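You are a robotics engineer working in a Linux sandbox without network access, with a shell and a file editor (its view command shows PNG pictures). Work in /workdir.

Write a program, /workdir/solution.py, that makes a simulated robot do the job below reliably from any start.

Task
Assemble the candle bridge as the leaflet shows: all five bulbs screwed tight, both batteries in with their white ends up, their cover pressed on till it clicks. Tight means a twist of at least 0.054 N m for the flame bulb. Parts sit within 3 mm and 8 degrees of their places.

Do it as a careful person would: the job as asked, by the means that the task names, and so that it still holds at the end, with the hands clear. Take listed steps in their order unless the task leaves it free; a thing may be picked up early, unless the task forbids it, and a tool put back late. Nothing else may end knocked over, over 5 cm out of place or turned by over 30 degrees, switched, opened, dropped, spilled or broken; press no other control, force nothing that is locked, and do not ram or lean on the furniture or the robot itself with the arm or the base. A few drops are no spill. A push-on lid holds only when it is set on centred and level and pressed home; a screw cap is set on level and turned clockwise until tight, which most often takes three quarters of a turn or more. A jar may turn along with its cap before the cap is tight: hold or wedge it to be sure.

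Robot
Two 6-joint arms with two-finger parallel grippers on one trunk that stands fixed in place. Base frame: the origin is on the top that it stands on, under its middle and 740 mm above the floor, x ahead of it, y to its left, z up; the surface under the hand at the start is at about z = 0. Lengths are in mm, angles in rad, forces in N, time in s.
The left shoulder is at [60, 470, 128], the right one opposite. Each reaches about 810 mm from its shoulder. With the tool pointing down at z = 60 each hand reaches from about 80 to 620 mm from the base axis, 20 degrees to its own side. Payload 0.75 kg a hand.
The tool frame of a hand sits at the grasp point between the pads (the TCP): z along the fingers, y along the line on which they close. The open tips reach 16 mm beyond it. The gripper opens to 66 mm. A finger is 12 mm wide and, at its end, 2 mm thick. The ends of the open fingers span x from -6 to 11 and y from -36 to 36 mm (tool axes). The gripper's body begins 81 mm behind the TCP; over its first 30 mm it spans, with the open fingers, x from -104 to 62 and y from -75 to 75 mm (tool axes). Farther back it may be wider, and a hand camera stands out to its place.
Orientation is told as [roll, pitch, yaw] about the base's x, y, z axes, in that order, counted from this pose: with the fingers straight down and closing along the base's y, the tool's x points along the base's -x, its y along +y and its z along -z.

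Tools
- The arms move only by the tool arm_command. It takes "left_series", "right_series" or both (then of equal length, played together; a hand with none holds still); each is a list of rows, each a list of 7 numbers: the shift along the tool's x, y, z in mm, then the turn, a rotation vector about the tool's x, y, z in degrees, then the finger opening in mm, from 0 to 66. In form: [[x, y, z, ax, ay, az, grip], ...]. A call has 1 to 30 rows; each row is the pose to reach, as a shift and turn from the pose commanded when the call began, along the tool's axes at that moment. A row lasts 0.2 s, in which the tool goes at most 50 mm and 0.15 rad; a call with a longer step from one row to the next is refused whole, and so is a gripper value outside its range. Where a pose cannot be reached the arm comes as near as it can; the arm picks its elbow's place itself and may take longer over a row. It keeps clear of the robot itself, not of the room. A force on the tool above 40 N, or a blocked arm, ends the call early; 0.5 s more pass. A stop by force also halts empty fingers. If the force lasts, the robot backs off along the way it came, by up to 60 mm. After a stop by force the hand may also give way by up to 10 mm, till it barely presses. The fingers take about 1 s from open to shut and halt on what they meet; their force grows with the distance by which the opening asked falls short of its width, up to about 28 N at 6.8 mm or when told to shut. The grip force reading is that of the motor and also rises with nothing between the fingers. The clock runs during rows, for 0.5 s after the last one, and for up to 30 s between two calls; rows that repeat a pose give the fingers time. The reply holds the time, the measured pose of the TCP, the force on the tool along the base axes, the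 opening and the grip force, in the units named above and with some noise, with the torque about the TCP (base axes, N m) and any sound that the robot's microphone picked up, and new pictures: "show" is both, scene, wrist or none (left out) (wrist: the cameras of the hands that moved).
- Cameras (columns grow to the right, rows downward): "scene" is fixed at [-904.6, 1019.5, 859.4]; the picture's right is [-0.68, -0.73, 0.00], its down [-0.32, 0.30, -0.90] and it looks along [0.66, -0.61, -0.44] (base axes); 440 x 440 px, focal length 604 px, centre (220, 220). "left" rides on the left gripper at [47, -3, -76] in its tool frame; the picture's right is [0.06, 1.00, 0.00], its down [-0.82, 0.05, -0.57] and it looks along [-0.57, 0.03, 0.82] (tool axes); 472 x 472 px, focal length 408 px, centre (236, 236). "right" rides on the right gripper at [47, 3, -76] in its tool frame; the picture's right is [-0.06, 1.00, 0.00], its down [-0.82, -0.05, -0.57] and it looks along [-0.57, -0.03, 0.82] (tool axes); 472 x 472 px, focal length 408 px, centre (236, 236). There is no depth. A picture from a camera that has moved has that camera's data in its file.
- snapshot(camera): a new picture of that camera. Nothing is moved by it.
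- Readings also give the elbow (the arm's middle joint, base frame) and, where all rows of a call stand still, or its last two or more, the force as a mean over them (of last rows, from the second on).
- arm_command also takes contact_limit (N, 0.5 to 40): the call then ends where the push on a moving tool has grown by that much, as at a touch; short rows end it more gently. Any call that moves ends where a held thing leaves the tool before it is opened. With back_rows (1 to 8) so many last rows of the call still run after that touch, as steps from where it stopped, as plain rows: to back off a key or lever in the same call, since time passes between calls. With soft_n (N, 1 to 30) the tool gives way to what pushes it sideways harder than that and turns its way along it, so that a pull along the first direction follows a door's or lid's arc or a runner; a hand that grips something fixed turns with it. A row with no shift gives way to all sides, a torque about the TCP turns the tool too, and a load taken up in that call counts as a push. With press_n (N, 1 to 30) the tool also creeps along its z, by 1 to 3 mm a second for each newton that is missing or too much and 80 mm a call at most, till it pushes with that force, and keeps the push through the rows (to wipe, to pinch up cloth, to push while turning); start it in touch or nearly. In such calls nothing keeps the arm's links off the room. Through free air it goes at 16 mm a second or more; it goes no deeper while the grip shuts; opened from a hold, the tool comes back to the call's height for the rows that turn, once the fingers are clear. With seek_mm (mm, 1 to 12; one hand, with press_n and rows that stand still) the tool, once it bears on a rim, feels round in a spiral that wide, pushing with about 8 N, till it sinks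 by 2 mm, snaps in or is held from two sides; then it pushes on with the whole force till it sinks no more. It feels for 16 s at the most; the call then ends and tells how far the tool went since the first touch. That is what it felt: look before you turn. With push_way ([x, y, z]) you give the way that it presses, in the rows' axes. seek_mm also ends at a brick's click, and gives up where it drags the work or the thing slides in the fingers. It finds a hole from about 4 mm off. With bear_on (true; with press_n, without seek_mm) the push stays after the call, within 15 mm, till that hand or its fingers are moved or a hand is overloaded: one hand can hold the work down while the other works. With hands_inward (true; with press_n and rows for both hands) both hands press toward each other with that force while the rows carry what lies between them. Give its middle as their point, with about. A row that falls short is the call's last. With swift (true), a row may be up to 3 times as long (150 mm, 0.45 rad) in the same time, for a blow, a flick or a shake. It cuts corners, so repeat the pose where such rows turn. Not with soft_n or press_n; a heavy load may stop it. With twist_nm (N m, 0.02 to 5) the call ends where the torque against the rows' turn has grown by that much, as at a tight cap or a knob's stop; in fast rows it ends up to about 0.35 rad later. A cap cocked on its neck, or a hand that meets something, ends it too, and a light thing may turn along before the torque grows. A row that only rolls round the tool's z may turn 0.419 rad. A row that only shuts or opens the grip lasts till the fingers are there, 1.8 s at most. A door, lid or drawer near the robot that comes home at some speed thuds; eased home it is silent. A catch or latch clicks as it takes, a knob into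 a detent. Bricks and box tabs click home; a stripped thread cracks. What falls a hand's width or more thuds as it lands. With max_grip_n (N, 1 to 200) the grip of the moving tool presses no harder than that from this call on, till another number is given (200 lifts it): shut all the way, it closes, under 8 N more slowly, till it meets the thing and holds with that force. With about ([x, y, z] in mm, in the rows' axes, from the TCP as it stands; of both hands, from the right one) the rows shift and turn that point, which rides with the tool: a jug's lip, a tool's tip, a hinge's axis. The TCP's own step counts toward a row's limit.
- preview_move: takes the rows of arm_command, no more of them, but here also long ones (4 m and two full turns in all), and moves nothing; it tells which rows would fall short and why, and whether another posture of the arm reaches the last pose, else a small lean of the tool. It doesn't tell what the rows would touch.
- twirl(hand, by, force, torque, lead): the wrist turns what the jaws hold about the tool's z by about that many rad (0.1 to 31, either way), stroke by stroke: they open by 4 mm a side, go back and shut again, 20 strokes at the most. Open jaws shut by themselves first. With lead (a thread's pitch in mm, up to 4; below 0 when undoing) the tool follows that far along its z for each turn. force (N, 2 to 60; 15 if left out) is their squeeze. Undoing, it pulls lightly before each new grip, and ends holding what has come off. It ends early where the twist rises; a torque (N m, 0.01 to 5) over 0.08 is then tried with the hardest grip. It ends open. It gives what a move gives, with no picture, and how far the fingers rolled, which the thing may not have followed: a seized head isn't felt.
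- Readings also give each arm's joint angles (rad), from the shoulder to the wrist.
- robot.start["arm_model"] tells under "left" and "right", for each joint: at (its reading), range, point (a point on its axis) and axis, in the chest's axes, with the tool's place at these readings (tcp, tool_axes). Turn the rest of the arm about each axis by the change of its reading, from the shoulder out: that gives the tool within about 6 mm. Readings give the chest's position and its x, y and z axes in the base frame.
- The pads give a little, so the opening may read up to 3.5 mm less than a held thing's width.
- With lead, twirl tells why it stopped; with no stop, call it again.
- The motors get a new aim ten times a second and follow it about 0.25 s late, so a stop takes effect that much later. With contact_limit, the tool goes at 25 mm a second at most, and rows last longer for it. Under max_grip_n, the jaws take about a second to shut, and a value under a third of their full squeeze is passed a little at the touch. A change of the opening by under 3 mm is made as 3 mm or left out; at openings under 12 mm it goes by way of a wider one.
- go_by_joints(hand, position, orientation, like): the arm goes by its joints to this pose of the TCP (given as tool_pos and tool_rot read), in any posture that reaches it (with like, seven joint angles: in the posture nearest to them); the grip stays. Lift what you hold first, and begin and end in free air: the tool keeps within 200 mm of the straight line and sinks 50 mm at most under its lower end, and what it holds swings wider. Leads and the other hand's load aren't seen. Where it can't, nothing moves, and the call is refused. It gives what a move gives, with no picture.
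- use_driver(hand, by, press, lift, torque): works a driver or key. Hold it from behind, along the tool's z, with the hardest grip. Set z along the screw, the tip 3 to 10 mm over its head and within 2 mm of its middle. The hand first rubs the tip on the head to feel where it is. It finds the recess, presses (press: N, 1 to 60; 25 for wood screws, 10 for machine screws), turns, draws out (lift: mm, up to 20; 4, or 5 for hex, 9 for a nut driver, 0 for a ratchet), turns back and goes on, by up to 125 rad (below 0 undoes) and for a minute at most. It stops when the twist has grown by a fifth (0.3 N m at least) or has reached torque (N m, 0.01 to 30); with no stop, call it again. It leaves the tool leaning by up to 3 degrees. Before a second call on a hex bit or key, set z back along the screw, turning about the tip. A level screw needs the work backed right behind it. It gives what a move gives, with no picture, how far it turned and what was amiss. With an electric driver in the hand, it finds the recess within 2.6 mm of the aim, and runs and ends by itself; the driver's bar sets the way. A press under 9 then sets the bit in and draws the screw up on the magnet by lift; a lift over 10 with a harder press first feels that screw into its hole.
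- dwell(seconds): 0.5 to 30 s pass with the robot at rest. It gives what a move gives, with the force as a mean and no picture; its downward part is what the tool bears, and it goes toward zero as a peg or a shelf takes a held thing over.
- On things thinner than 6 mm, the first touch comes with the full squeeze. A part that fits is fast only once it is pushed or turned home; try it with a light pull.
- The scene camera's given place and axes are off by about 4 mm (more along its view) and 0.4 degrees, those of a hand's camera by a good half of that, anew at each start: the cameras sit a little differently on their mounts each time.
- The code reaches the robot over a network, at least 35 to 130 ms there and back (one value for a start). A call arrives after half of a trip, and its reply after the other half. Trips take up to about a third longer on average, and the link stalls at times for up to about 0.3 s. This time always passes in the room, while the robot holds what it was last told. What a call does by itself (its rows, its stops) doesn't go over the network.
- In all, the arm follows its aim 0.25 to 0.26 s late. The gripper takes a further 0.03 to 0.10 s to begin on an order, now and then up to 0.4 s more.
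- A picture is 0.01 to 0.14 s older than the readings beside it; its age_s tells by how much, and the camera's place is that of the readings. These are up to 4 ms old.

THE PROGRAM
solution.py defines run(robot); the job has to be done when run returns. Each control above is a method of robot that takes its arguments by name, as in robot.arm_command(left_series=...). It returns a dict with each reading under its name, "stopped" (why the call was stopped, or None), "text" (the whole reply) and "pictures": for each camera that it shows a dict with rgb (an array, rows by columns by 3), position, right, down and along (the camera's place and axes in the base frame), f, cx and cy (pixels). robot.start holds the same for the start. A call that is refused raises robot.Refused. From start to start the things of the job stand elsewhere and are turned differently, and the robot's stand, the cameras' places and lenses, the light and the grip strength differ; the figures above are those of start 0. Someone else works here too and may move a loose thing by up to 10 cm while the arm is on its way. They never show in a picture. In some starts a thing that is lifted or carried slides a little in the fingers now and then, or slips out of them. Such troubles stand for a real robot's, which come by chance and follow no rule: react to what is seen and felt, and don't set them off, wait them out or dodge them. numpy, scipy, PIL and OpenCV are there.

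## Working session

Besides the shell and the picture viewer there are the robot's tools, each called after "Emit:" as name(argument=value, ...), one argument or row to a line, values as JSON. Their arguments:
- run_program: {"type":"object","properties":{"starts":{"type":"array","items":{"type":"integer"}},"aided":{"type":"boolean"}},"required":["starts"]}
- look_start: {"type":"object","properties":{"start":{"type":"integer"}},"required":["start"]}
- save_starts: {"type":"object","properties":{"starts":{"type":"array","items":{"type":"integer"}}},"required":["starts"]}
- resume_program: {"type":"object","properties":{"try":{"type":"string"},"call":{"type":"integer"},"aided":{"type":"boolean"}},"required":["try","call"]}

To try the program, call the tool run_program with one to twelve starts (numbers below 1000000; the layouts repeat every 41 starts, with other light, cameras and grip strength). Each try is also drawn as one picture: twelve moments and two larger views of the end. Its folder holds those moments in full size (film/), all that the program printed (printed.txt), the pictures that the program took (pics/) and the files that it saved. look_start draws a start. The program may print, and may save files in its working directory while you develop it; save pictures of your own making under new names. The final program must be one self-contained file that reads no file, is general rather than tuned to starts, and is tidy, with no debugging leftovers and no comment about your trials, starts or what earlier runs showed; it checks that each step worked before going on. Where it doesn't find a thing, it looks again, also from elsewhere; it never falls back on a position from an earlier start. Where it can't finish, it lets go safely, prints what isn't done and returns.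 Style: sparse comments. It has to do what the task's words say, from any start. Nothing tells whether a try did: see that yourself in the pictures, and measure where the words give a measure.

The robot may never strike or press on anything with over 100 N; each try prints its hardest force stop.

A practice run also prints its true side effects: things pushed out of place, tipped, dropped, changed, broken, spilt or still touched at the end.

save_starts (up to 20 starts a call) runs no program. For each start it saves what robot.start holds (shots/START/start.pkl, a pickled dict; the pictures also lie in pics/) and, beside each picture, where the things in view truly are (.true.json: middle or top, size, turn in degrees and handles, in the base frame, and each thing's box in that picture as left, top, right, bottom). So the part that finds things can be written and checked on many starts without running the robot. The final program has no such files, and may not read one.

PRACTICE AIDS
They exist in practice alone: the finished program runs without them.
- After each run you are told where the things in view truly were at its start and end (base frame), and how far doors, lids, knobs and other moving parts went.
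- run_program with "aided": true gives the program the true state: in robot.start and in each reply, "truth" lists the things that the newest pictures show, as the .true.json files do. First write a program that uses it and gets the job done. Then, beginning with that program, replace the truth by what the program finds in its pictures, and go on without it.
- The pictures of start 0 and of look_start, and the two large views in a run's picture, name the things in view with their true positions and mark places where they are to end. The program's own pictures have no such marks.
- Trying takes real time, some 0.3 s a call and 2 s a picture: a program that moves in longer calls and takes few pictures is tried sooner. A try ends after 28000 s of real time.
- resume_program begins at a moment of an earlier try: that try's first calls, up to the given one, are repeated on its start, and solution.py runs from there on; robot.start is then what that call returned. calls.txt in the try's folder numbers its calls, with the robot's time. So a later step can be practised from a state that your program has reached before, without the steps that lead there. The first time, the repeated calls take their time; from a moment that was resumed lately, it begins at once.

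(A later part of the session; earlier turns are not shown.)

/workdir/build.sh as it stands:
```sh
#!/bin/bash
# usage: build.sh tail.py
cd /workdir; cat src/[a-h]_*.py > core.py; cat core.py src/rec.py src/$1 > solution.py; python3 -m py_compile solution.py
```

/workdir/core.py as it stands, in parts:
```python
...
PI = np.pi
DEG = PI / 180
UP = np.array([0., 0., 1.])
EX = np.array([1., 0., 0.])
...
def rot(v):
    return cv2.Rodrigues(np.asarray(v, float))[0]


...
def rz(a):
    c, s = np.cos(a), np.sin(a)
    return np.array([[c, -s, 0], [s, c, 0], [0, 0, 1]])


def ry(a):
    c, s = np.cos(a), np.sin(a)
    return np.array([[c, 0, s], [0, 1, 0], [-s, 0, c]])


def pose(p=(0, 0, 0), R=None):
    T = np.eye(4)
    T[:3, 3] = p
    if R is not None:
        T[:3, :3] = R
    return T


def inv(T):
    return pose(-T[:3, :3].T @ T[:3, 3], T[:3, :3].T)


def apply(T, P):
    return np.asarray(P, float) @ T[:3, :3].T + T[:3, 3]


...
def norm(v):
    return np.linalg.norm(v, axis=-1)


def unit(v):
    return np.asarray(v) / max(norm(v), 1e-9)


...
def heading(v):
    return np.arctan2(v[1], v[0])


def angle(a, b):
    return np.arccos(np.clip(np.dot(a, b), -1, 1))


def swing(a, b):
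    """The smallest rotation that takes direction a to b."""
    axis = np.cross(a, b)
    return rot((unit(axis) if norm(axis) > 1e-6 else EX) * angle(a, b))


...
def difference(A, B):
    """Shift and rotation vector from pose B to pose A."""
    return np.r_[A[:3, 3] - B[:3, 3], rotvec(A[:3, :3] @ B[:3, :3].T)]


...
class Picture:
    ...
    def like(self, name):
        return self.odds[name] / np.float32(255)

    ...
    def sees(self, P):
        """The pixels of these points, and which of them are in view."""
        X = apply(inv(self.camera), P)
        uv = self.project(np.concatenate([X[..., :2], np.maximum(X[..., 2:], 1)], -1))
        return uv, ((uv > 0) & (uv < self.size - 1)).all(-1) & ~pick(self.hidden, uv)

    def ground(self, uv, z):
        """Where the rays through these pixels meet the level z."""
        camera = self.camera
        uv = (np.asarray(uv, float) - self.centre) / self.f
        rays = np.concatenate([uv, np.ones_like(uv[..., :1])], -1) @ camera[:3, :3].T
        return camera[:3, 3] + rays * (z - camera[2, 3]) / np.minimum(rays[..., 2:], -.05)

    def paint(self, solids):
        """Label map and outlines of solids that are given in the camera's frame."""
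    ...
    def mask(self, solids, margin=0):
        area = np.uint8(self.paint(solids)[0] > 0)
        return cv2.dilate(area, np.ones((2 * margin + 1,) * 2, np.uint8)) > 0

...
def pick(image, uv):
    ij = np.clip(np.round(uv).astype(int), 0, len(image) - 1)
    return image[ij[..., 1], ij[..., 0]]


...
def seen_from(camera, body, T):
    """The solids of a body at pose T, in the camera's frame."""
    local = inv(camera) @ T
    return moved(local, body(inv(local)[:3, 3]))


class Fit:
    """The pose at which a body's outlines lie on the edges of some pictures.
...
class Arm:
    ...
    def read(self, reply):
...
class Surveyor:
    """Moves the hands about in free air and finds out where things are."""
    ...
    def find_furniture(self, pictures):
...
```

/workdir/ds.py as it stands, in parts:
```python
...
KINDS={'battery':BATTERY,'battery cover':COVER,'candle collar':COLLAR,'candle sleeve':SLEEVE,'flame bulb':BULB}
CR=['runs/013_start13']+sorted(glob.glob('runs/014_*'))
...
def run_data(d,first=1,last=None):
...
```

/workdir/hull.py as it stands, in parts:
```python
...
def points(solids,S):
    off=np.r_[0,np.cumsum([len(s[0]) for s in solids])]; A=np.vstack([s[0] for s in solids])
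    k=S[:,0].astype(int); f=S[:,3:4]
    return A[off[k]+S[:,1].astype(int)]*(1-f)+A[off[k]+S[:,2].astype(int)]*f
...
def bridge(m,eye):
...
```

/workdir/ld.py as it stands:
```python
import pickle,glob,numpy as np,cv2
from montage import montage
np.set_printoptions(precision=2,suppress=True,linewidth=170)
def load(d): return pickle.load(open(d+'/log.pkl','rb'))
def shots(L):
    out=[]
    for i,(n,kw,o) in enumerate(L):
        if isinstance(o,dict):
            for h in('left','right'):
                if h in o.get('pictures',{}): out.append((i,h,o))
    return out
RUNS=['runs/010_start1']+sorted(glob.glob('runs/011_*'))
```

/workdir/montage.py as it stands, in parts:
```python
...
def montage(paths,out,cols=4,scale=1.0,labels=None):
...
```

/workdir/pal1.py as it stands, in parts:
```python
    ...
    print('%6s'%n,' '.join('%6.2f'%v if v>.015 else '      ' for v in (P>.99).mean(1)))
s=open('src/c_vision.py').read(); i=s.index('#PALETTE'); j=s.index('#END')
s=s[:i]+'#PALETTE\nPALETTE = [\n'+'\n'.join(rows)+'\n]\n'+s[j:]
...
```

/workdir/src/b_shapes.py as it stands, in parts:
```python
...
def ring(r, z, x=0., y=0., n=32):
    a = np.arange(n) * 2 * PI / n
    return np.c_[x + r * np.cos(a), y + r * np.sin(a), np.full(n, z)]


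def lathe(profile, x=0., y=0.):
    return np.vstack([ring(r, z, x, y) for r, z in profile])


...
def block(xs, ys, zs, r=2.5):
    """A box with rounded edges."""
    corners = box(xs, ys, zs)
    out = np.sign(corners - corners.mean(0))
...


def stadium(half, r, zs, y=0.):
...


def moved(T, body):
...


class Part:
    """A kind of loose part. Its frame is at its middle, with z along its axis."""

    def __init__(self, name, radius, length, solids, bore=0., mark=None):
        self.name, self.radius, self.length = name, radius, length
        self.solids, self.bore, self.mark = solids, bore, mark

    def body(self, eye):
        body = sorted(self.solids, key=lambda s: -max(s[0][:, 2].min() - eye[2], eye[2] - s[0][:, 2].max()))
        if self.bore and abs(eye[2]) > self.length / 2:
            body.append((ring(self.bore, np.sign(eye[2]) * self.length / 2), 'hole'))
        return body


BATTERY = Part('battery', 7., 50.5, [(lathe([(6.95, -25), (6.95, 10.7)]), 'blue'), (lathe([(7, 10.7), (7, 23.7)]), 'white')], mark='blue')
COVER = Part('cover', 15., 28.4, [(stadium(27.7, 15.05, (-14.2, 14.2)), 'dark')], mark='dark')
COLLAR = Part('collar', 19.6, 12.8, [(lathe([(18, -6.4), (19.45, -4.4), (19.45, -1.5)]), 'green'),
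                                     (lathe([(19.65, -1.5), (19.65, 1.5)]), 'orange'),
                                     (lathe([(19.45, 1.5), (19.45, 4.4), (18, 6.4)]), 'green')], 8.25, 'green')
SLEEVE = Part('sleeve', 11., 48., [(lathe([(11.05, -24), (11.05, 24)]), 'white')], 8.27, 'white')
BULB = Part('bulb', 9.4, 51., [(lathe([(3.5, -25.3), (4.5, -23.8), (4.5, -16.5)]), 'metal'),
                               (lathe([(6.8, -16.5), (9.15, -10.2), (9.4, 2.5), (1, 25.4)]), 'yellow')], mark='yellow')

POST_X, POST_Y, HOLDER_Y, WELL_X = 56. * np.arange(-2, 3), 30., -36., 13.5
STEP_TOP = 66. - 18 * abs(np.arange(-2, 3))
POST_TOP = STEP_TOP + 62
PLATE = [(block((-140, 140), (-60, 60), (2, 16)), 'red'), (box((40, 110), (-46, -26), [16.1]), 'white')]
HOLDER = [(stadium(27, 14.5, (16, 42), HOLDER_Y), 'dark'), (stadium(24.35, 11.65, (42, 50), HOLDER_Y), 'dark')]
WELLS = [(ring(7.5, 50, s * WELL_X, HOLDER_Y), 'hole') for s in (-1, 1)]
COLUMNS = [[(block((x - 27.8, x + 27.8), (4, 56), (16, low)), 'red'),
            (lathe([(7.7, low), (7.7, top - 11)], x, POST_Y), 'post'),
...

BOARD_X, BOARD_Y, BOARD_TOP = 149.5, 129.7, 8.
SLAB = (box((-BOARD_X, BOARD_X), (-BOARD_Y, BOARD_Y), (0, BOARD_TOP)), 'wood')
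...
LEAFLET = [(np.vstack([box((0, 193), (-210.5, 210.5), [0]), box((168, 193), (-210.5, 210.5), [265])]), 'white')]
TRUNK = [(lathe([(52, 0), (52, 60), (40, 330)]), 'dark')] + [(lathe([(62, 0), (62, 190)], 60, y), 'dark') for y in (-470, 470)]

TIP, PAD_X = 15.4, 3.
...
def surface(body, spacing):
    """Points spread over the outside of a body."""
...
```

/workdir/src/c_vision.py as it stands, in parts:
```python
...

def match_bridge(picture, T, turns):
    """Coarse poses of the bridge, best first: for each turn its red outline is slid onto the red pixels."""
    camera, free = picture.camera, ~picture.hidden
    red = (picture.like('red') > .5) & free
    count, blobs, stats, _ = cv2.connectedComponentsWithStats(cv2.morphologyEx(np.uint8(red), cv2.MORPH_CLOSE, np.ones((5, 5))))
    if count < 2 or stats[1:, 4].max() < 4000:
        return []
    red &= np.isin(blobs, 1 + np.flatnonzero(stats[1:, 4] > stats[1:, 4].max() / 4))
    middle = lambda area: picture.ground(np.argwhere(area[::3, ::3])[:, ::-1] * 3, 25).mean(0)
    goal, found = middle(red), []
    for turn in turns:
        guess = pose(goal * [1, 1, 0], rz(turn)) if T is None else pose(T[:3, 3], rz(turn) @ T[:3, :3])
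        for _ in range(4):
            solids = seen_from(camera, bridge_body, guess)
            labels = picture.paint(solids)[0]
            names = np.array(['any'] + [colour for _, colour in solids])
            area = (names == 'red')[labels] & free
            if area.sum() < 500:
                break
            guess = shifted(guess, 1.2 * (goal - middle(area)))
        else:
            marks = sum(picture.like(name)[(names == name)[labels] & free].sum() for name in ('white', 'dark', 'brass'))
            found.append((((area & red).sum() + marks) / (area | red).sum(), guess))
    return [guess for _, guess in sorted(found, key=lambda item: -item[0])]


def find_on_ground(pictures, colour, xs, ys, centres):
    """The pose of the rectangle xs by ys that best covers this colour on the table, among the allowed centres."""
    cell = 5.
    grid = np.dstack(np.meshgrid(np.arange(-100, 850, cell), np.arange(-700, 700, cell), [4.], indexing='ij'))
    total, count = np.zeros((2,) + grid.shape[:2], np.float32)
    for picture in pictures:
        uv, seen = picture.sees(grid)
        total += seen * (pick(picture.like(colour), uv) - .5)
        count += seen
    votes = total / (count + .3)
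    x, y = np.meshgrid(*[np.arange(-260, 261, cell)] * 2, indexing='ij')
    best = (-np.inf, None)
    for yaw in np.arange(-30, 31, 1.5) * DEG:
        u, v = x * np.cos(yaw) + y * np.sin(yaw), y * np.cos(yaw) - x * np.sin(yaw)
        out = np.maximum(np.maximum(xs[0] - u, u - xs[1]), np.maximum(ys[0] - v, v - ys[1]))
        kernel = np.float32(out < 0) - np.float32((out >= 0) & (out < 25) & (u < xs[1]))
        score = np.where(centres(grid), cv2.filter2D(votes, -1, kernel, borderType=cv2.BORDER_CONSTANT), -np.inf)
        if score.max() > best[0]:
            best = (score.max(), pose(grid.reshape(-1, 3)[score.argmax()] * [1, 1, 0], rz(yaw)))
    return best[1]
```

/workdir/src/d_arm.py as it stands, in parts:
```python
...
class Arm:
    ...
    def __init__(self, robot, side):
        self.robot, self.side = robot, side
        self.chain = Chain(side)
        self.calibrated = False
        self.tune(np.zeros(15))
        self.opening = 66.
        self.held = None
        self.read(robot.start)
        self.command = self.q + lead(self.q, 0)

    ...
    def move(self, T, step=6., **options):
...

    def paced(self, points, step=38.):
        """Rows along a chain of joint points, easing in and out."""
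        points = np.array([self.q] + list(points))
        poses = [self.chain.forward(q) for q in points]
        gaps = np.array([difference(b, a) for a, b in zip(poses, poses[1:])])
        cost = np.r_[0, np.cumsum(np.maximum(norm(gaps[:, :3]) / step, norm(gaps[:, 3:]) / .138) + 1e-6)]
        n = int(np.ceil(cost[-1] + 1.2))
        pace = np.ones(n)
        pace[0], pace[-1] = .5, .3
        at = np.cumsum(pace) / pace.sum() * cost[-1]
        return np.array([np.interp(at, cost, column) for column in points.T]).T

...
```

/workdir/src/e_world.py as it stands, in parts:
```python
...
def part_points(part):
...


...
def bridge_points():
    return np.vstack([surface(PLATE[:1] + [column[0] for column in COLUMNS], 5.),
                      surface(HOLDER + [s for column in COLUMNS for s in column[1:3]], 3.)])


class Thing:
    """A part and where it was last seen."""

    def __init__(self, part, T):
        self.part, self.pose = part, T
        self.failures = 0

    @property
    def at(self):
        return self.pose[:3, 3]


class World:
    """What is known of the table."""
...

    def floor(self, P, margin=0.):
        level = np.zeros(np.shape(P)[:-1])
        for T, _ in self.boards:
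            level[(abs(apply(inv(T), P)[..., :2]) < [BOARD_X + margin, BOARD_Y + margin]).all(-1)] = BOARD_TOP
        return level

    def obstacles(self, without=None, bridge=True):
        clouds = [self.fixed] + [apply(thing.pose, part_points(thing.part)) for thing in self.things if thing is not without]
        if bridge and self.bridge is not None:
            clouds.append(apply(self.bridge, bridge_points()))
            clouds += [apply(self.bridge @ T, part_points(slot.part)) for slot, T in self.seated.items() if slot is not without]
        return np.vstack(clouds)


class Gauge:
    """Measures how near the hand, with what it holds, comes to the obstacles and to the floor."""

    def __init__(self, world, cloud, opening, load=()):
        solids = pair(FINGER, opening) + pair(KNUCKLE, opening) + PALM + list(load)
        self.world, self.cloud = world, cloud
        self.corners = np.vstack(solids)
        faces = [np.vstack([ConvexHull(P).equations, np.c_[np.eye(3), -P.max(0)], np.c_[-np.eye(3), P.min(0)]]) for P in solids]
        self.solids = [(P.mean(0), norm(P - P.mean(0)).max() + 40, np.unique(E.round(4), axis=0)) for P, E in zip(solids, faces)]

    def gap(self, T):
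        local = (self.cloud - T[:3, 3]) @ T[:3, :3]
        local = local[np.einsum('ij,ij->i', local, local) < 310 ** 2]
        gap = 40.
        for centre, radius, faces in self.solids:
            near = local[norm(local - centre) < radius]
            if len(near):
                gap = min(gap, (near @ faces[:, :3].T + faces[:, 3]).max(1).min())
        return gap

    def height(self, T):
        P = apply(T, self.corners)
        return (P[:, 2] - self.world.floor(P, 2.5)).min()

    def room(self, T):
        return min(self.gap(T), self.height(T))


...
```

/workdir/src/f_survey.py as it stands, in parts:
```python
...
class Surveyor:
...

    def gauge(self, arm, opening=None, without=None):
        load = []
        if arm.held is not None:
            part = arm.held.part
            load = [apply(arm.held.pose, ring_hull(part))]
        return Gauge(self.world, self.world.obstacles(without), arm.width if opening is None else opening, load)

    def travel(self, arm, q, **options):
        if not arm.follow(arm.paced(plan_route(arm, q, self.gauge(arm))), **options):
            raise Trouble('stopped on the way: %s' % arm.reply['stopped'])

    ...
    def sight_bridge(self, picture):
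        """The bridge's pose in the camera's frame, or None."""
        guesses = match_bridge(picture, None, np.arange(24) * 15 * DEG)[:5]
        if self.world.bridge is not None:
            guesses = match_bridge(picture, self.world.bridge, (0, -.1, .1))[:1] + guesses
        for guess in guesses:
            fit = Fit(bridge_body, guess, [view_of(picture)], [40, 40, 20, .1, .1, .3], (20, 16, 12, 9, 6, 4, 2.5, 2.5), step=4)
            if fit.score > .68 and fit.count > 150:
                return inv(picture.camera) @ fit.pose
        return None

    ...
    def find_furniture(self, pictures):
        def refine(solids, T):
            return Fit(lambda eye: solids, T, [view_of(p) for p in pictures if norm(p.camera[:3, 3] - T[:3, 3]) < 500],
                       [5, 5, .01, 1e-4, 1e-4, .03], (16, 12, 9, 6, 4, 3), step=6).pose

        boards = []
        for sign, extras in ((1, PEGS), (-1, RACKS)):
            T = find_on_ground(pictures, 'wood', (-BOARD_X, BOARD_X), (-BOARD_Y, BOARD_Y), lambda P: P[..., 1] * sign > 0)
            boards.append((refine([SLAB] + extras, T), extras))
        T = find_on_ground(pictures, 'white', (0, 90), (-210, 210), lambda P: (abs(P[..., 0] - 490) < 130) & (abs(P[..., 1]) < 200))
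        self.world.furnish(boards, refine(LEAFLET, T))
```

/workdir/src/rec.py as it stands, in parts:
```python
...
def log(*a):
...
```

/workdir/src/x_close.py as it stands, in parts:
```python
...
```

View /workdir/v/a.png

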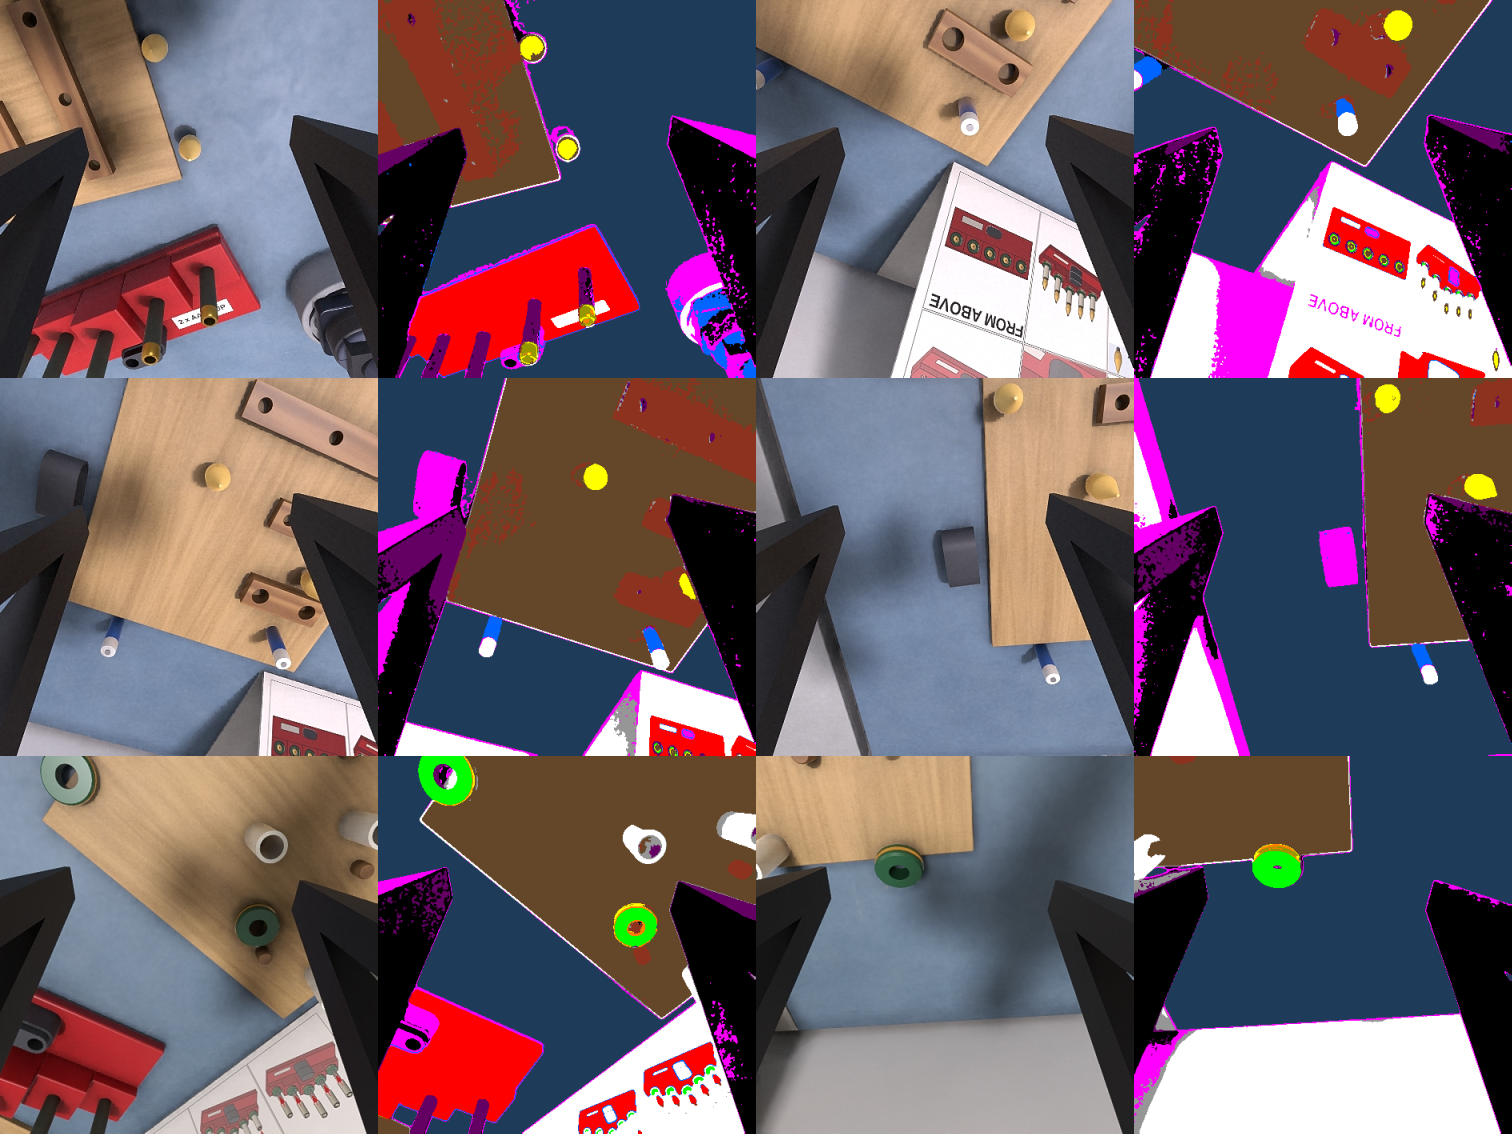

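```bash
cd /workdir && python3 - <<'E'
s=open('src/b_shapes.py').read()
i=s.index('class Part'); j=s.index('POST_X, POST_Y, HOLDER_Y')
s=s[:i]+'''class Part:
    """A kind of loose part. Its frame is at its middle, with z up along its axis as it is fitted."""

    def __init__(self, name, mark, solids, mouths=()):
        self.name, self.mark, self.solids, self.mouths = name, mark, solids, mouths
        self.points = np.vstack([P for P, _ in solids])
        self.reach, self.radius = self.points.max(0)[:2]
        self.half = -self.points[:, 2].min()
        self.round = self.reach < self.radius + 1
        self.reversible = len(mouths) == 2

    def body(self, eye):
        body = sorted(self.solids, key=lambda s: -max(s[0][:, 2].min() - eye[2], eye[2] - s[0][:, 2].max()))
        return body + [(P, 'hole') for P in self.mouths if eye[2] / P[0, 2] > 1]


BATTERY = Part('battery', 'blue', [(lathe([(6.95, -25), (6.95, 10.7)]), 'blue'), (lathe([(7, 10.7), (7, 23.7)]), 'white')])
COVER = Part('cover', 'dark', [(stadium(27.7, 15.05, (-14.2, 14.2)), 'dark')], [stadium(24.9, 12.2, [-14.2])])
COLLAR = Part('collar', 'green', [(lathe([(18, -6.4), (19.45, -4.4), (19.45, -1.5)]), 'green'),
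                                  (lathe([(19.65, -1.5), (19.65, 1.5)]), 'orange'),
                                  (lathe([(19.45, 1.5), (19.45, 4.4), (18, 6.4)]), 'green')], [ring(8.25, z) for z in (-6.4, 6.4)])
SLEEVE = Part('sleeve', 'white', [(lathe([(11.05, -24), (11.05, 24)]), 'white')], [ring(8.27, z) for z in (-24, 24)])
BULB = Part('bulb', 'yellow', [(lathe([(3.5, -25.3), (4.5, -23.8), (4.5, -16.5)]), 'metal'),
                               (lathe([(6.8, -16.5), (9.15, -10.2), (9.4, 2.5), (1, 25.4)]), 'yellow')])
PARTS = BATTERY, COVER, COLLAR, SLEEVE, BULB

'''+s[j:]
open('src/b_shapes.py','w').write(s)
E
cat > src/e_xfind.py <<'E'
# ----------------------------------------------------------- finding parts

def cover_of(picture, world, without=None, nearer=np.inf, margin=2):
    """The pixels that known things take up, counting only those nearer than this."""
    camera = picture.camera
    solids = moved(inv(camera), TRUNK)
    if world.leaflet is not None and nearer == np.inf:
        solids += moved(inv(camera) @ world.leaflet, LEAFLET)
    if norm(world.bridge[:3, 3] - camera[:3, 3]) < nearer + 100:
        solids += seen_from(camera, bridge_body, world.bridge)
    for part, T in world.placed(without):
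        if norm(T[:3, 3] - camera[:3, 3]) < nearer:
            solids += moved(inv(camera) @ T, part.solids)
    return picture.hidden | picture.mask(solids, margin)


def filling(picture, body, T, hidden):
    """How well the colours inside a body's outline agree with it, and over how many pixels."""
    solids = seen_from(picture.camera, body, T)
    labels = picture.paint(solids)[0] * ~hidden
    likes = np.concatenate([[]] + [picture.like(name)[labels == k] for k, (_, name) in enumerate(solids, 1) if name in picture.odds])
    return likes.sum(), len(likes)


def rest(world, part, at, R):
    """The pose in which a part that is turned by R rests at this place."""
    return pose((at[0], at[1], world.floor(np.array([at]))[0] - (part.points @ R[2]).min()), R)


def postures(part, way):
    """The turns in which a part may lie about if it looks long in this direction."""
    turns = [rz(way)]
    if part is COVER:
        turns += [rz(way) @ rot(a * EX) for a in (PI / 2, -PI / 2, PI)]
    else:
        turns += [rz(way) @ ry(a) for a in ((PI / 2,) if part.reversible else (PI / 2, -PI / 2))]
    return turns + [ry(PI)] * (part is BATTERY)


def patches(picture, part, hidden):
    """Pixel lists of the unexplained patches that have this part's colour and about its size."""
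    area = cv2.morphologyEx(np.uint8((picture.odds[part.mark] > 200) & ~hidden), cv2.MORPH_OPEN, np.ones((4, 4)))
    count, blobs = cv2.connectedComponents(cv2.morphologyEx(area, cv2.MORPH_CLOSE, np.ones((3, 3))))
    for k in range(1, count):
        uv = np.argwhere(blobs == k)[:, ::-1]
        at = picture.ground(uv.mean(0), 20)
        depth = apply(inv(picture.camera), at)[2]
        size = len(uv) * (depth / picture.f) ** 2 / (4 * part.reach * max(part.half, part.radius))
        if .15 < size < 2.6 and -60 < at[0] < 640 and abs(at[1]) < 620 and depth < 520:
            yield uv


def guesses_at(picture, world, part, uv):
    for level, way in ((part.radius, None),):
        P = picture.ground(uv[::3], level)
        way = heading(np.linalg.eigh(np.cov(P[:, :2].T))[1][:, 1])
    for R in postures(part, way):
        middle = np.vstack([Q for Q, name in part.solids if name == part.mark]).mean(0) @ R.T
        T = rest(world, part, P.mean(0), R)
        for _ in range(2):
            T = rest(world, part, picture.ground(uv.mean(0), T[2, 3] + middle[2]) - middle, R)
        yield T


def locate(world, part, T, pictures, without=None, reaches=(10, 7, 4, 2.5, 2.5), loose=1.):
    """Fit a resting part to the nearest pictures that show it. The score covers outline and colour."""
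    views = []
    for picture in sorted(pictures, key=lambda p: norm(p.camera[:3, 3] - T[:3, 3])):
        uv, seen = picture.sees(T[:3, 3])
        if seen and len(views) < 5:
            hidden = cover_of(picture, world, without, norm(picture.camera[:3, 3] - T[:3, 3]))
            if not pick(hidden, uv):
                views.append((picture, picture.camera, hidden))
    tips = .2 if part in (COLLAR, COVER) else .01 if abs(T[2, 2]) > .99 else .06
    fit = Fit(part.body, T, views, [6 * loose, 6 * loose, 3, tips, tips, .2], reaches)
    fills = np.array([filling(picture, part.body, fit.pose, hidden) for picture, _, hidden in views] + [(0, 1)]).sum(0)
    fit.score *= min(fills[0] / fills[1] / .8, 1)
    fit.views = len(views)
    return fit


def discover(world, pictures, parts=PARTS, fresh=None):
    """Add the parts that these pictures show and that are not known yet."""
    for least in (.62, .45):
        for picture in pictures if fresh is None else fresh:
            hidden = cover_of(picture, world, margin=5)
            for part in parts:
                for uv in patches(picture, part, hidden):
                    fits = [locate(world, part, T, pictures) for T in guesses_at(picture, world, part, uv)]
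                    fit = max(fits, key=lambda f: f.score)
                    clash = any(norm(T[:3, 3] - fit.pose[:3, 3]) < .8 * min(part.radius, part.half) + .8 * min(other.radius, other.half)
                                for other, T in world.placed())
                    if fit.score > least and fit.count > 30 and not clash:
                        world.things.append(Thing(part, fit.pose, fit.score))
E
python3 - <<'E'
s=open('/workdir/src/e_world.py').read()
s=s.replace('''    def __init__(self, part, T):
        self.part, self.pose = part, T
''','''    def __init__(self, part, T, score=1.):
        self.part, self.pose, self.score = part, T, score
''')
i=s.index('    def obstacles'); j=s.index('class Gauge')
s=s[:i]+'''    def placed(self, without=None):
        """Kind and pose of all parts, loose or seated."""
        return ([(thing.part, thing.pose) for thing in self.things if thing is not without]
                + [(slot.part, self.bridge @ T) for slot, T in self.seated.items() if slot is not without])

    def obstacles(self, without=None, bridge=True):
        clouds = [self.fixed] + [apply(T, part_points(part)) for part, T in self.placed(without)]
        return np.vstack(clouds + [apply(self.bridge, bridge_points())] if bridge and self.bridge is not None else clouds)


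'''+s[j:]
open('/workdir/src/e_world.py','w').write(s)
E
./build.sh x_close.py; cat > t.py <<'E'
from ds import *
import time,sys
core.log=print
D=pickle.load(open('ds.pkl','rb'))
for d in CR[int(sys.argv[1])::2]:
    P,tr,off,B,boards,leaf=run_data(d,1,28)
    s=Surveyor.__new__(Surveyor); s.world=w=World(); w.bridge=B; t=time.time(); s.find_furniture(P); t1=time.time()
    discover(w,P)
    print(d,w.leaflet[:2,3],[T[:2,3] for T,_ in w.boards],'time %.1f %.1f'%(t1-t,time.time()-t1),[sum(t.part is p for t in w.things) for p in PARTS],'min score %.2f'%min(t.score for t in w.things))
    used=set()
    for t,T,sc in D[d]:
        th=min(w.things,key=lambda th:norm(th.at-T[:3,3])+100*(th.part is not KINDS[t['name']])); e=norm(th.at-T[:3,3]); a=angle(th.pose[:3,2],UP)/DEG
        if e<10: used.add(th)
        if e>2.5 or abs(min(a,180-a)-min(t['tilt'],180-t['tilt']))>5 or th.score<.6: print('   ',t['name'],t['centre'],t['tilt'],'-> %.1f tilt %.0f score %.2f'%(e,a,th.score))
    for th in w.things:
        if th not in used: print('    extra',th.part.name,th.at,'%.0f %.2f'%(angle(th.pose[:3,2],UP)/DEG,th.score))
E
export OMP_NUM_THREADS=1 OPENBLAS_NUM_THREADS=1; (python3 t.py 0 > o0.txt 2>&1 & python3 t.py 1 > o1.txt 2>&1; wait); cat o0.txt o1.txt
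```

```text
runs/013_start13 [536.32  -6.49] [array([377.17, 304.16]), array([ 381.42, -306.89])] time 3.2 7.5 [2, 2, 5, 7, 5] min score 0.48
    candle sleeve [503.0, 180.0, 32.0] 0 -> 2.9 tilt 0 score 0.75
    battery [483.0, -325.0, 33.0] 0 -> 2.9 tilt 1 score 0.73
    flame bulb [217.0, -358.0, 26.0] 0 -> 0.7 tilt 0 score 0.56
    candle collar [538.0, 313.0, 12.0] 20 -> 5.4 tilt 20 score 0.60
    extra sleeve [ 236.72 -629.16    9.04] 89 0.54
    extra cover [132.11 427.37  14.51] 3 0.51
    extra sleeve [ 65.7  381.73  11.11] 90 0.48
runs/014_start20 [537.2  -14.52] [array([383.3 , 293.58]), array([ 374.54, -317.25])] time 2.5 10.0 [2, 2, 5, 5, 5] min score 0.58
    battery cover [542.0, -259.0, 20.0] 15 -> 1.1 tilt 14 score 0.58
    extra cover [ 46.29 381.49  13.98] 12 0.58
runs/014_start6 [541.32  -5.  ] [array([368.99, 302.92]), array([ 374.65, -307.02])] time 3.0 12.1 [2, 1, 5, 6, 5] min score 0.59
    candle collar [422.0, 257.0, 15.0] 0 -> 0.9 tilt 2 score 0.59
    flame bulb [289.0, -423.0, 34.0] 0 -> 3.6 tilt 0 score 0.89
    candle collar [131.0, 298.0, 7.0] 0 -> 82.6 tilt 0 score 0.63
    extra cover [ 397.19 -425.31   22.68] 2 0.85
    extra sleeve [ 233.53 -627.49   11.7 ] 89 0.69
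runs/014_start9 [439.83 -60.39] [array([283.46, 245.89]), array([ 280.31, -364.29])] time 2.0 9.5 [2, 2, 5, 5, 5] min score 0.58
    extra cover [  11.64 -392.33   14.54] 68 0.58
runs/014_start1 [555.25  -0.15] [array([286.52, 302.12]), array([ 285.48, -308.21])] time 1.9 23.7 [2, 1, 5, 7, 5] min score 0.46
    candle collar [131.0, 213.0, 15.0] 0 -> 1.5 tilt 5 score 0.74
    candle collar [187.0, 399.0, 15.0] 0 -> 1.2 tilt 10 score 0.70
    candle collar [436.0, 369.0, 13.0] 23 -> 0.4 tilt 23 score 0.57
    candle collar [142.0, 291.0, 15.0] 0 -> 2.4 tilt 5 score 0.69
    extra cover [ 320.42 -464.76   17.93] 86 0.67
    extra sleeve [459.01  26.44  10.39] 87 0.52
    extra sleeve [457.61  71.56  12.81] 92 0.46
runs/014_start4 [539.34  -5.74] [array([379.63, 299.45]), array([ 381.84, -310.97])] time 2.3 10.7 [2, 1, 5, 5, 5] min score 0.50
    candle collar [79.0, 339.0, 7.0] 0 -> 0.6 tilt 7 score 0.89
    extra bulb [ 344.28 -438.73   32.22] 0 0.78
    extra cover [ 506.64 -298.01   21.78] 1 0.50
runs/014_start7 [544.13  -3.13] [array([381.07, 301.57]), array([ 373.33, -326.19])] time 1.5 22.7 [2, 1, 5, 6, 5] min score 0.65
    extra cover [ 349.34 -205.63   21.93] 1 0.79
    extra sleeve [ 242.22 -630.38    9.94] 90 0.65
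```

```bash
cd /workdir && cat > t.py <<'E'
from ds import *
ims=[]
for d,idx in (('runs/014_start6',(14,20,21,27)),('runs/013_start13',(21,27)),('runs/014_start20',(21,27))):
    P,tr,off,B,boards,leaf=run_data(d,1,28)
    for i in idx:
        p=P[i]; im=p.rgb[...,::-1].astype(np.uint8).copy()
        for x in range(-100,300,50):
            for y in range(-600,601,50):
                uv,s=p.sees(np.array([x,y,0.]))
                if s:
                    cv2.circle(im,tuple(np.int32(uv)),1,(0,255,255),-1)
                    if x%100==0 and y%100==0: cv2.putText(im,'%d,%d'%(x,y),tuple(np.int32(uv)),0,.35,(0,255,255))
        ims.append(im)
montage(ims,'v/a.png',4,.9)
E
python3 t.py
```

```text
(no output)
```

View /workdir/v/a.png

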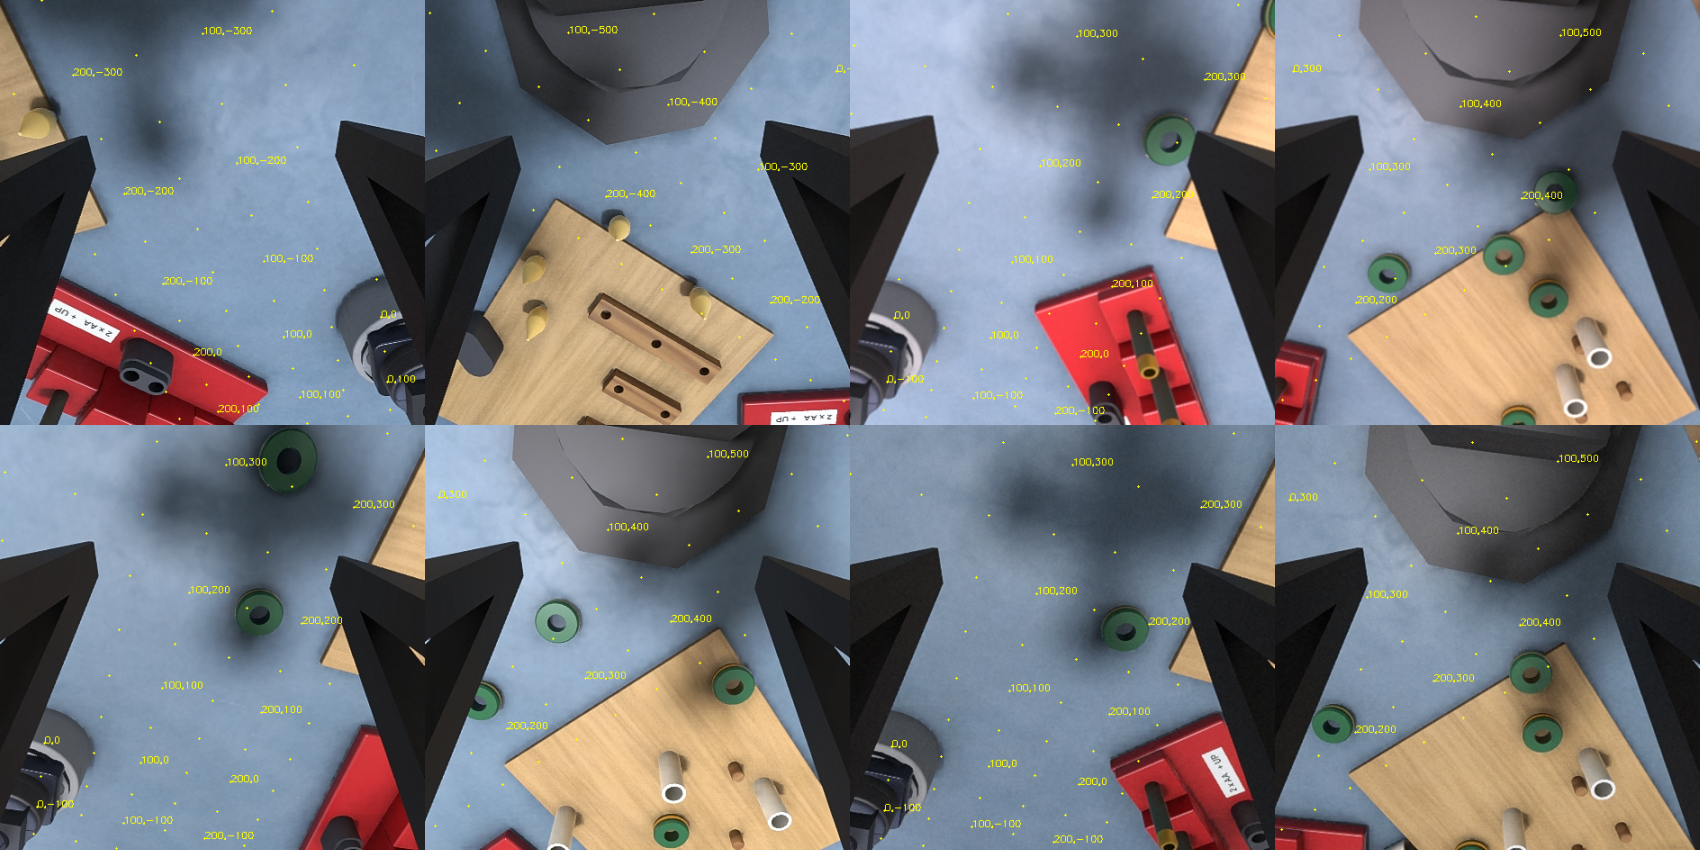

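```bash
cd /workdir && python3 - <<'E'
def sub(f,*pairs):
    s=open(f).read()
    for a,b in zip(pairs[::2],pairs[1::2]):
        assert a in s,(f,a); s=s.replace(a,b)
    open(f,'w').write(s)
open('sub.py','w').write('''def sub(f,*pairs):
    f='/workdir/src/'+f; s=open(f).read()
    for a,b in zip(pairs[::2],pairs[1::2]):
        assert a in s,(f,a); s=s.replace(a,b)
    open(f,'w').write(s)
def cut(f,a,b,new):
    f='/workdir/src/'+f; s=open(f).read(); i=s.index(a); j=s.index(b,i+1) if b else len(s)
    open(f,'w').write(s[:i]+new+s[j:])
''')
from sub import sub,cut
sub('b_shapes.py',"TRUNK = [(lathe([(52, 0), (52, 60), (40, 330)]), 'dark')] + [(lathe([(62, 0), (62, 190)], 60, y), 'dark') for y in (-470, 470)]",
"""TRUNK = [(lathe([(52, 0), (52, 60), (40, 330)]), 'dark')] + [
    (lathe([(r, 0), (r, z)], 60, y), 'dark') for y in (-470, 470) for r, z in ((102, 14), (68, 190))]""")
cut('b_shapes.py','COLUMNS = [[','BOARD_X,','''STEPS = [(block((x - 27.8, x + 27.8), (4, 56), (16, z)), 'red') for x, z in zip(POST_X, STEP_TOP)]


def post(k, low):
    x, top = POST_X[k], POST_TOP[k]
    stem = [(lathe([(7.7, low), (7.7, top - 11)], x, POST_Y), 'post')] * int(low < top - 11)
    return stem + [(lathe([(7.8, max(low, top - 11)), (7.8, max(low, top - 2.2)), (6.5, top)], x, POST_Y), 'brass'),
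                   (ring(4.8, top, x, POST_Y), 'hole')]


class Slot:
    """A part's place on the bridge: its pose there, and how far above that it first meets the bridge."""

    def __init__(self, part, at, entry, column=None):
        self.part, self.pose, self.entry, self.column = part, pose(at), entry, column


OUTSIDE_IN = 0, 4, 1, 3, 2
SLOTS = ([Slot(BATTERY, (s * WELL_X, HOLDER_Y, 43), 32) for s in (-1, 1)] + [Slot(COVER, (0, HOLDER_Y, 56.2), 27)]
         + [Slot(COLLAR, (POST_X[k], POST_Y, STEP_TOP[k] + 6.4), 62, k) for k in OUTSIDE_IN]
         + [Slot(SLEEVE, (POST_X[k], POST_Y, STEP_TOP[k] + 36.8), 49.2, k) for k in OUTSIDE_IN]
         + [Slot(BULB, (POST_X[k], POST_Y, POST_TOP[k] + 16.5), 8.8, k) for k in OUTSIDE_IN])


def bridge_body(eye, seated=()):
    """The bridge with the parts that sit on it, given as {slot: pose}."""
    def solids(slot, above):
        body = moved(seated[slot], slot.part.solids)
        return [(np.maximum(P, [-999, -999, above]), colour) for P, colour in body if P[:, 2].max() > above]

    columns = []
    for k in np.argsort(-abs(POST_X - eye[0])):
        low, here = STEP_TOP[k], [slot for slot in SLOTS if slot.column == k and slot in seated]
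        columns.append(STEPS[k])
        for slot in here:
            if slot.part is not BULB:
                columns += solids(slot, 0)
                low = min(seated[slot][2, 3] + slot.part.half, POST_TOP[k] - .5)
        columns += post(k, low) + [s for slot in here if slot.part is BULB for s in solids(slot, POST_TOP[k])]
    holder = HOLDER + WELLS
    for slot in sorted((slot for slot in seated if slot.column is None), key=lambda s: (s.part is COVER, -abs(s.pose[0, 3] - eye[0]))):
        holder = holder + solids(slot, 50 * (slot.part is BATTERY))
    return PLATE + (columns + holder if eye[1] < 0 else holder + columns)


''')
sub('c_vision.py','def find_on_ground(pictures, colour, xs','def find_on_ground(pictures, colours, xs','pick(picture.like(colour), uv)','pick(np.max([picture.like(name) for name in colours], 0), uv)','covers this colour','covers these colours',
 'def match_bridge(picture, T, turns)','def match_bridge(picture, body, T, turns)','seen_from(camera, bridge_body, guess)','seen_from(camera, body, guess)')
sub('f_survey.py',"pictures, 'wood',","pictures, ('wood', 'rack'),","pictures, 'white',","pictures, ('white', 'red', 'dark'),",
 'match_bridge(picture, None','match_bridge(picture, self.world.body, None','match_bridge(picture, self.world.bridge','match_bridge(picture, self.world.body, self.world.bridge','Fit(bridge_body,','Fit(self.world.body,')
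cut('f_survey.py','    def gauge','    def travel','''    def gauge(self, arm, opening=None, without=None):
        load = [] if arm.held is None else [apply(arm.hold, arm.held.part.points)]
        return Gauge(self.world, self.world.obstacles(without), arm.width if opening is None else opening, load)

''')
sub('d_arm.py','self.held = None','self.held = self.hold = None','    def paced(','''    def settle(self, T, within=.3):
        for _ in range(5):
            error = difference(T, self.tool)
            if norm(error[:2]) < within and abs(error[2]) < 2.5 * within and norm(error[3:]) < .006:
                break
            self.move(T)
        log('    settle', _, difference(T, self.tool) * [1, 1, 1, 57, 57, 57])

    def paced(''')
cut('e_world.py','    return np.vstack([surface(PLATE','class Thing','''    posts = [s for k in range(5) for s in post(k, STEP_TOP[k])[:2]]
    return np.vstack([surface(PLATE[:1] + STEPS, 4.), surface(HOLDER + posts, 3.)])


''')
sub('e_world.py','    def floor(','''    def body(self, eye):
        return bridge_body(eye, self.seated)

    def floor(''')
sub('e_xfind.py','seen_from(camera, bridge_body, world.bridge)','seen_from(camera, bridge_body, world.bridge)','abs(at[1]) < 620','abs(at[1]) < 585')
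cut('e_xfind.py','    for level, way in','    for R in postures','''    P = picture.ground(uv[::3], part.radius)
    way = heading(np.linalg.eigh(np.cov(P[:, :2].T))[1][:, 1])
''')
cut('e_xfind.py','    tips = .2 if','def discover','''    flat = level(world, part, T)
    fits = [Fit(part.body, flat, views, [6 * loose, 6 * loose, 1.2] + [.005 if abs(flat[2, 2]) > .99 else .04] * 2 + [.2], reaches)]
    if part in (COLLAR, COVER):
        fits.append(Fit(part.body, T, views, [6 * loose, 6 * loose, 4, .2, .2, .2], reaches))
        fits[-1].score -= .04
    fit = max(fits, key=lambda f: f.score)
    fills = np.array([filling(picture, part.body, fit.pose, hidden) for picture, _, hidden in views] + [(0, 1)]).sum(0)
    fit.score *= min(fills[0] / fills[1] / .8, 1)
    return fit


''')
sub('e_xfind.py','def postures(','''def level(world, part, T):
    """The nearest pose in which the part stands or lies flat."""
    axis = T[:3, 2]
    flat = UP * np.sign(axis[2]) if abs(axis[2]) > .7 else unit(axis * [1, 1, 0])
    return rest(world, part, T[:3, 3], swing(axis, flat) @ T[:3, :3])


def postures(''')
E
./build.sh x_close.py; cat > tfind.py <<'E'
from ds import *
import time,sys
core.log=print
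D=pickle.load(open('ds.pkl','rb'))
for d in CR[int(sys.argv[1])::2]:
    P,tr,off,B,boards,leaf=run_data(d,1,28)
    s=Surveyor.__new__(Surveyor); s.world=w=World(); w.bridge=B; t=time.time(); s.find_furniture(P); t1=time.time()
    discover(w,P)
    print(d,w.leaflet[:2,3],'time %.1f %.1f'%(t1-t,time.time()-t1),[sum(t.part is p for t in w.things) for p in PARTS],'min score %.2f'%min(t.score for t in w.things))
    used=set()
    for t,T,sc in D[d]:
        th=min(w.things,key=lambda th:norm(th.at-T[:3,3])+100*(th.part is not KINDS[t['name']])); e=norm(th.at-T[:3,3]); a=angle(th.pose[:3,2],UP)/DEG
        if e<10: used.add(th)
        if e>3 or abs(min(a,180-a)-min(t['tilt'],180-t['tilt']))>5 or th.score<.55: print('   ',t['name'],t['centre'],t['tilt'],'-> %.1f tilt %.0f score %.2f'%(e,a,th.score))
    for th in w.things:
        if th not in used: print('    extra',th.part.name,th.at,'%.0f %.2f'%(angle(th.pose[:3,2],UP)/DEG,th.score))
E
export OMP_NUM_THREADS=1 OPENBLAS_NUM_THREADS=1; (python3 tfind.py 0 > o0.txt 2>&1 & python3 tfind.py 1 > o1.txt 2>&1; wait); cat o0.txt o1.txt; grep -v '^$' runs/009_start0/calls.txt | tail -5 | cut -c1-300; python3 -c "
import pickle
L=pickle.load(open('runs/013_start13/log.pkl','rb')); o=L[5][2]; print({k:(v if k not in('pictures','truth') else 0) for k,v in o.items()})"
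```

```text
runs/013_start13 [536.31  -6.55] time 2.9 24.0 [2, 1, 5, 5, 5] min score 0.54
    flame bulb [217.0, -358.0, 26.0] 0 -> 1.2 tilt 0 score 0.54
    flame bulb [526.0, -328.0, 34.0] 0 -> 2.5 tilt 0 score 0.54
    candle collar [538.0, 313.0, 12.0] 20 -> 5.4 tilt 20 score 0.56
runs/014_start20 [537.18 -14.27] time 2.9 17.2 [2, 1, 5, 5, 5] min score 0.55
runs/014_start6 [541.32  -5.  ] time 2.8 22.7 [2, 1, 5, 5, 5] min score 0.56
    flame bulb [289.0, -423.0, 34.0] 0 -> 3.3 tilt 0 score 0.89
    candle collar [131.0, 298.0, 7.0] 0 -> 82.6 tilt 0 score 0.62
    extra cover [ 397.02 -425.12   22.83] 0 0.82
runs/014_start9 [439.83 -60.39] time 1.8 9.1 [2, 1, 5, 5, 5] min score 0.70
runs/014_start1 [452.75   1.93] time 3.1 18.0 [2, 1, 5, 5, 5] min score 0.54
    candle collar [436.0, 369.0, 13.0] 23 -> 0.4 tilt 23 score 0.54
    extra cover [ 320.67 -463.8    17.07] 91 0.72
runs/014_start4 [539.36  -5.9 ] time 2.3 21.9 [2, 1, 5, 5, 5] min score 0.46
    candle collar [79.0, 339.0, 7.0] 0 -> 0.7 tilt 7 score 0.86
    extra bulb [ 344.16 -438.7    32.55] 0 0.76
    extra cover [ 506.66 -297.98   21.79] 1 0.46
runs/014_start7 [544.13  -3.13] time 2.9 26.8 [2, 1, 5, 5, 5] min score 0.76
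    extra cover [ 349.32 -205.63   22.  ] 0 0.80
47 65.3 s arm_command
48 66.3 s arm_command
49 68.5 s arm_command
50 69.5 s arm_command
51 71.8 s arm_command
{'stopped': None, 'text': "clock: 17.1\nleft_tool_pos: [305.8, 98.7, 238.0]\nleft_tool_rot: [0.052, 0.007, -1.339]\nleft_force: [-9.8, 18.3, -10.5]\nleft_ft_torque: [-0.32, -0.06, -0.08]\nleft_grip_width: 66.0\nleft_finger_force: 0.1\nleft_joint angles: [1.009, 0.302, 0.0, 1.133, -0.052, 1.698, -0.339]\nleft_elbow: [138.2, 345.9, 396.9]\nright_tool_pos: [267.5, -370.4, 229.9]\nright_tool_rot: [0.0, 0.002, -0.005]\nright_force: [5.3, 3.0, 1.7]\nright_ft_torque: [-0.08, 0.15, -0.05]\nright_grip_width: 66.0\nright_finger_force: 0.1\nright_joint angles: [0.447, -0.424, 0.0, 1.983, 0.002, 1.587, 0.452]\nright_elbow: [-2.0, -500.0, 426.1]\nleft joints allow a turn about the tool's z of: [2.618, -3.316]\nchest position: [0.2, 0.1, 128.1]\nchest axes: [[1.0, 0.0, 0.0], [0.0, 1.0, 0.0], [0.0, 0.0, 1.0]]", 'clock': 17.1, 'left_tool_pos': [305.8, 98.7, 238.0], 'left_tool_rot': [0.052, 0.007, -1.339], 'left_force': [-9.8, 18.3, -10.5], 'left_ft_torque': [-0.32, -0.06, -0.08], 'left_grip_width': 66.0, 'left_finger_force': 0.1, 'left_joint angles': [1.009, 0.302, 0.0, 1.133, -0.052, 1.698, -0.339], 'left_elbow': [138.2, 345.9, 396.9], 'right_tool_pos': [267.5, -370.4, 229.9], 'right_tool_rot': [0.0, 0.002, -0.005], 'right_force': [5.3, 3.0, 1.7], 'right_ft_torque': [-0.08, 0.15, -0.05], 'right_grip_width': 66.0, 'right_finger_force': 0.1, 'right_joint angles': [0.447, -0.424, 0.0, 1.983, 0.002, 1.587, 0.452], 'right_elbow': [-2.0, -500.0, 426.1], "left joints allow a turn about the tool's z of": [2.618, -3.316], 'chest position': [0.2, 0.1, 128.1], 'chest axes': [[1.0, 0.0, 0.0], [0.0, 1.0, 0.0], [0.0, 0.0, 1.0]], 'truth': 0, 'pictures':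 0}
```

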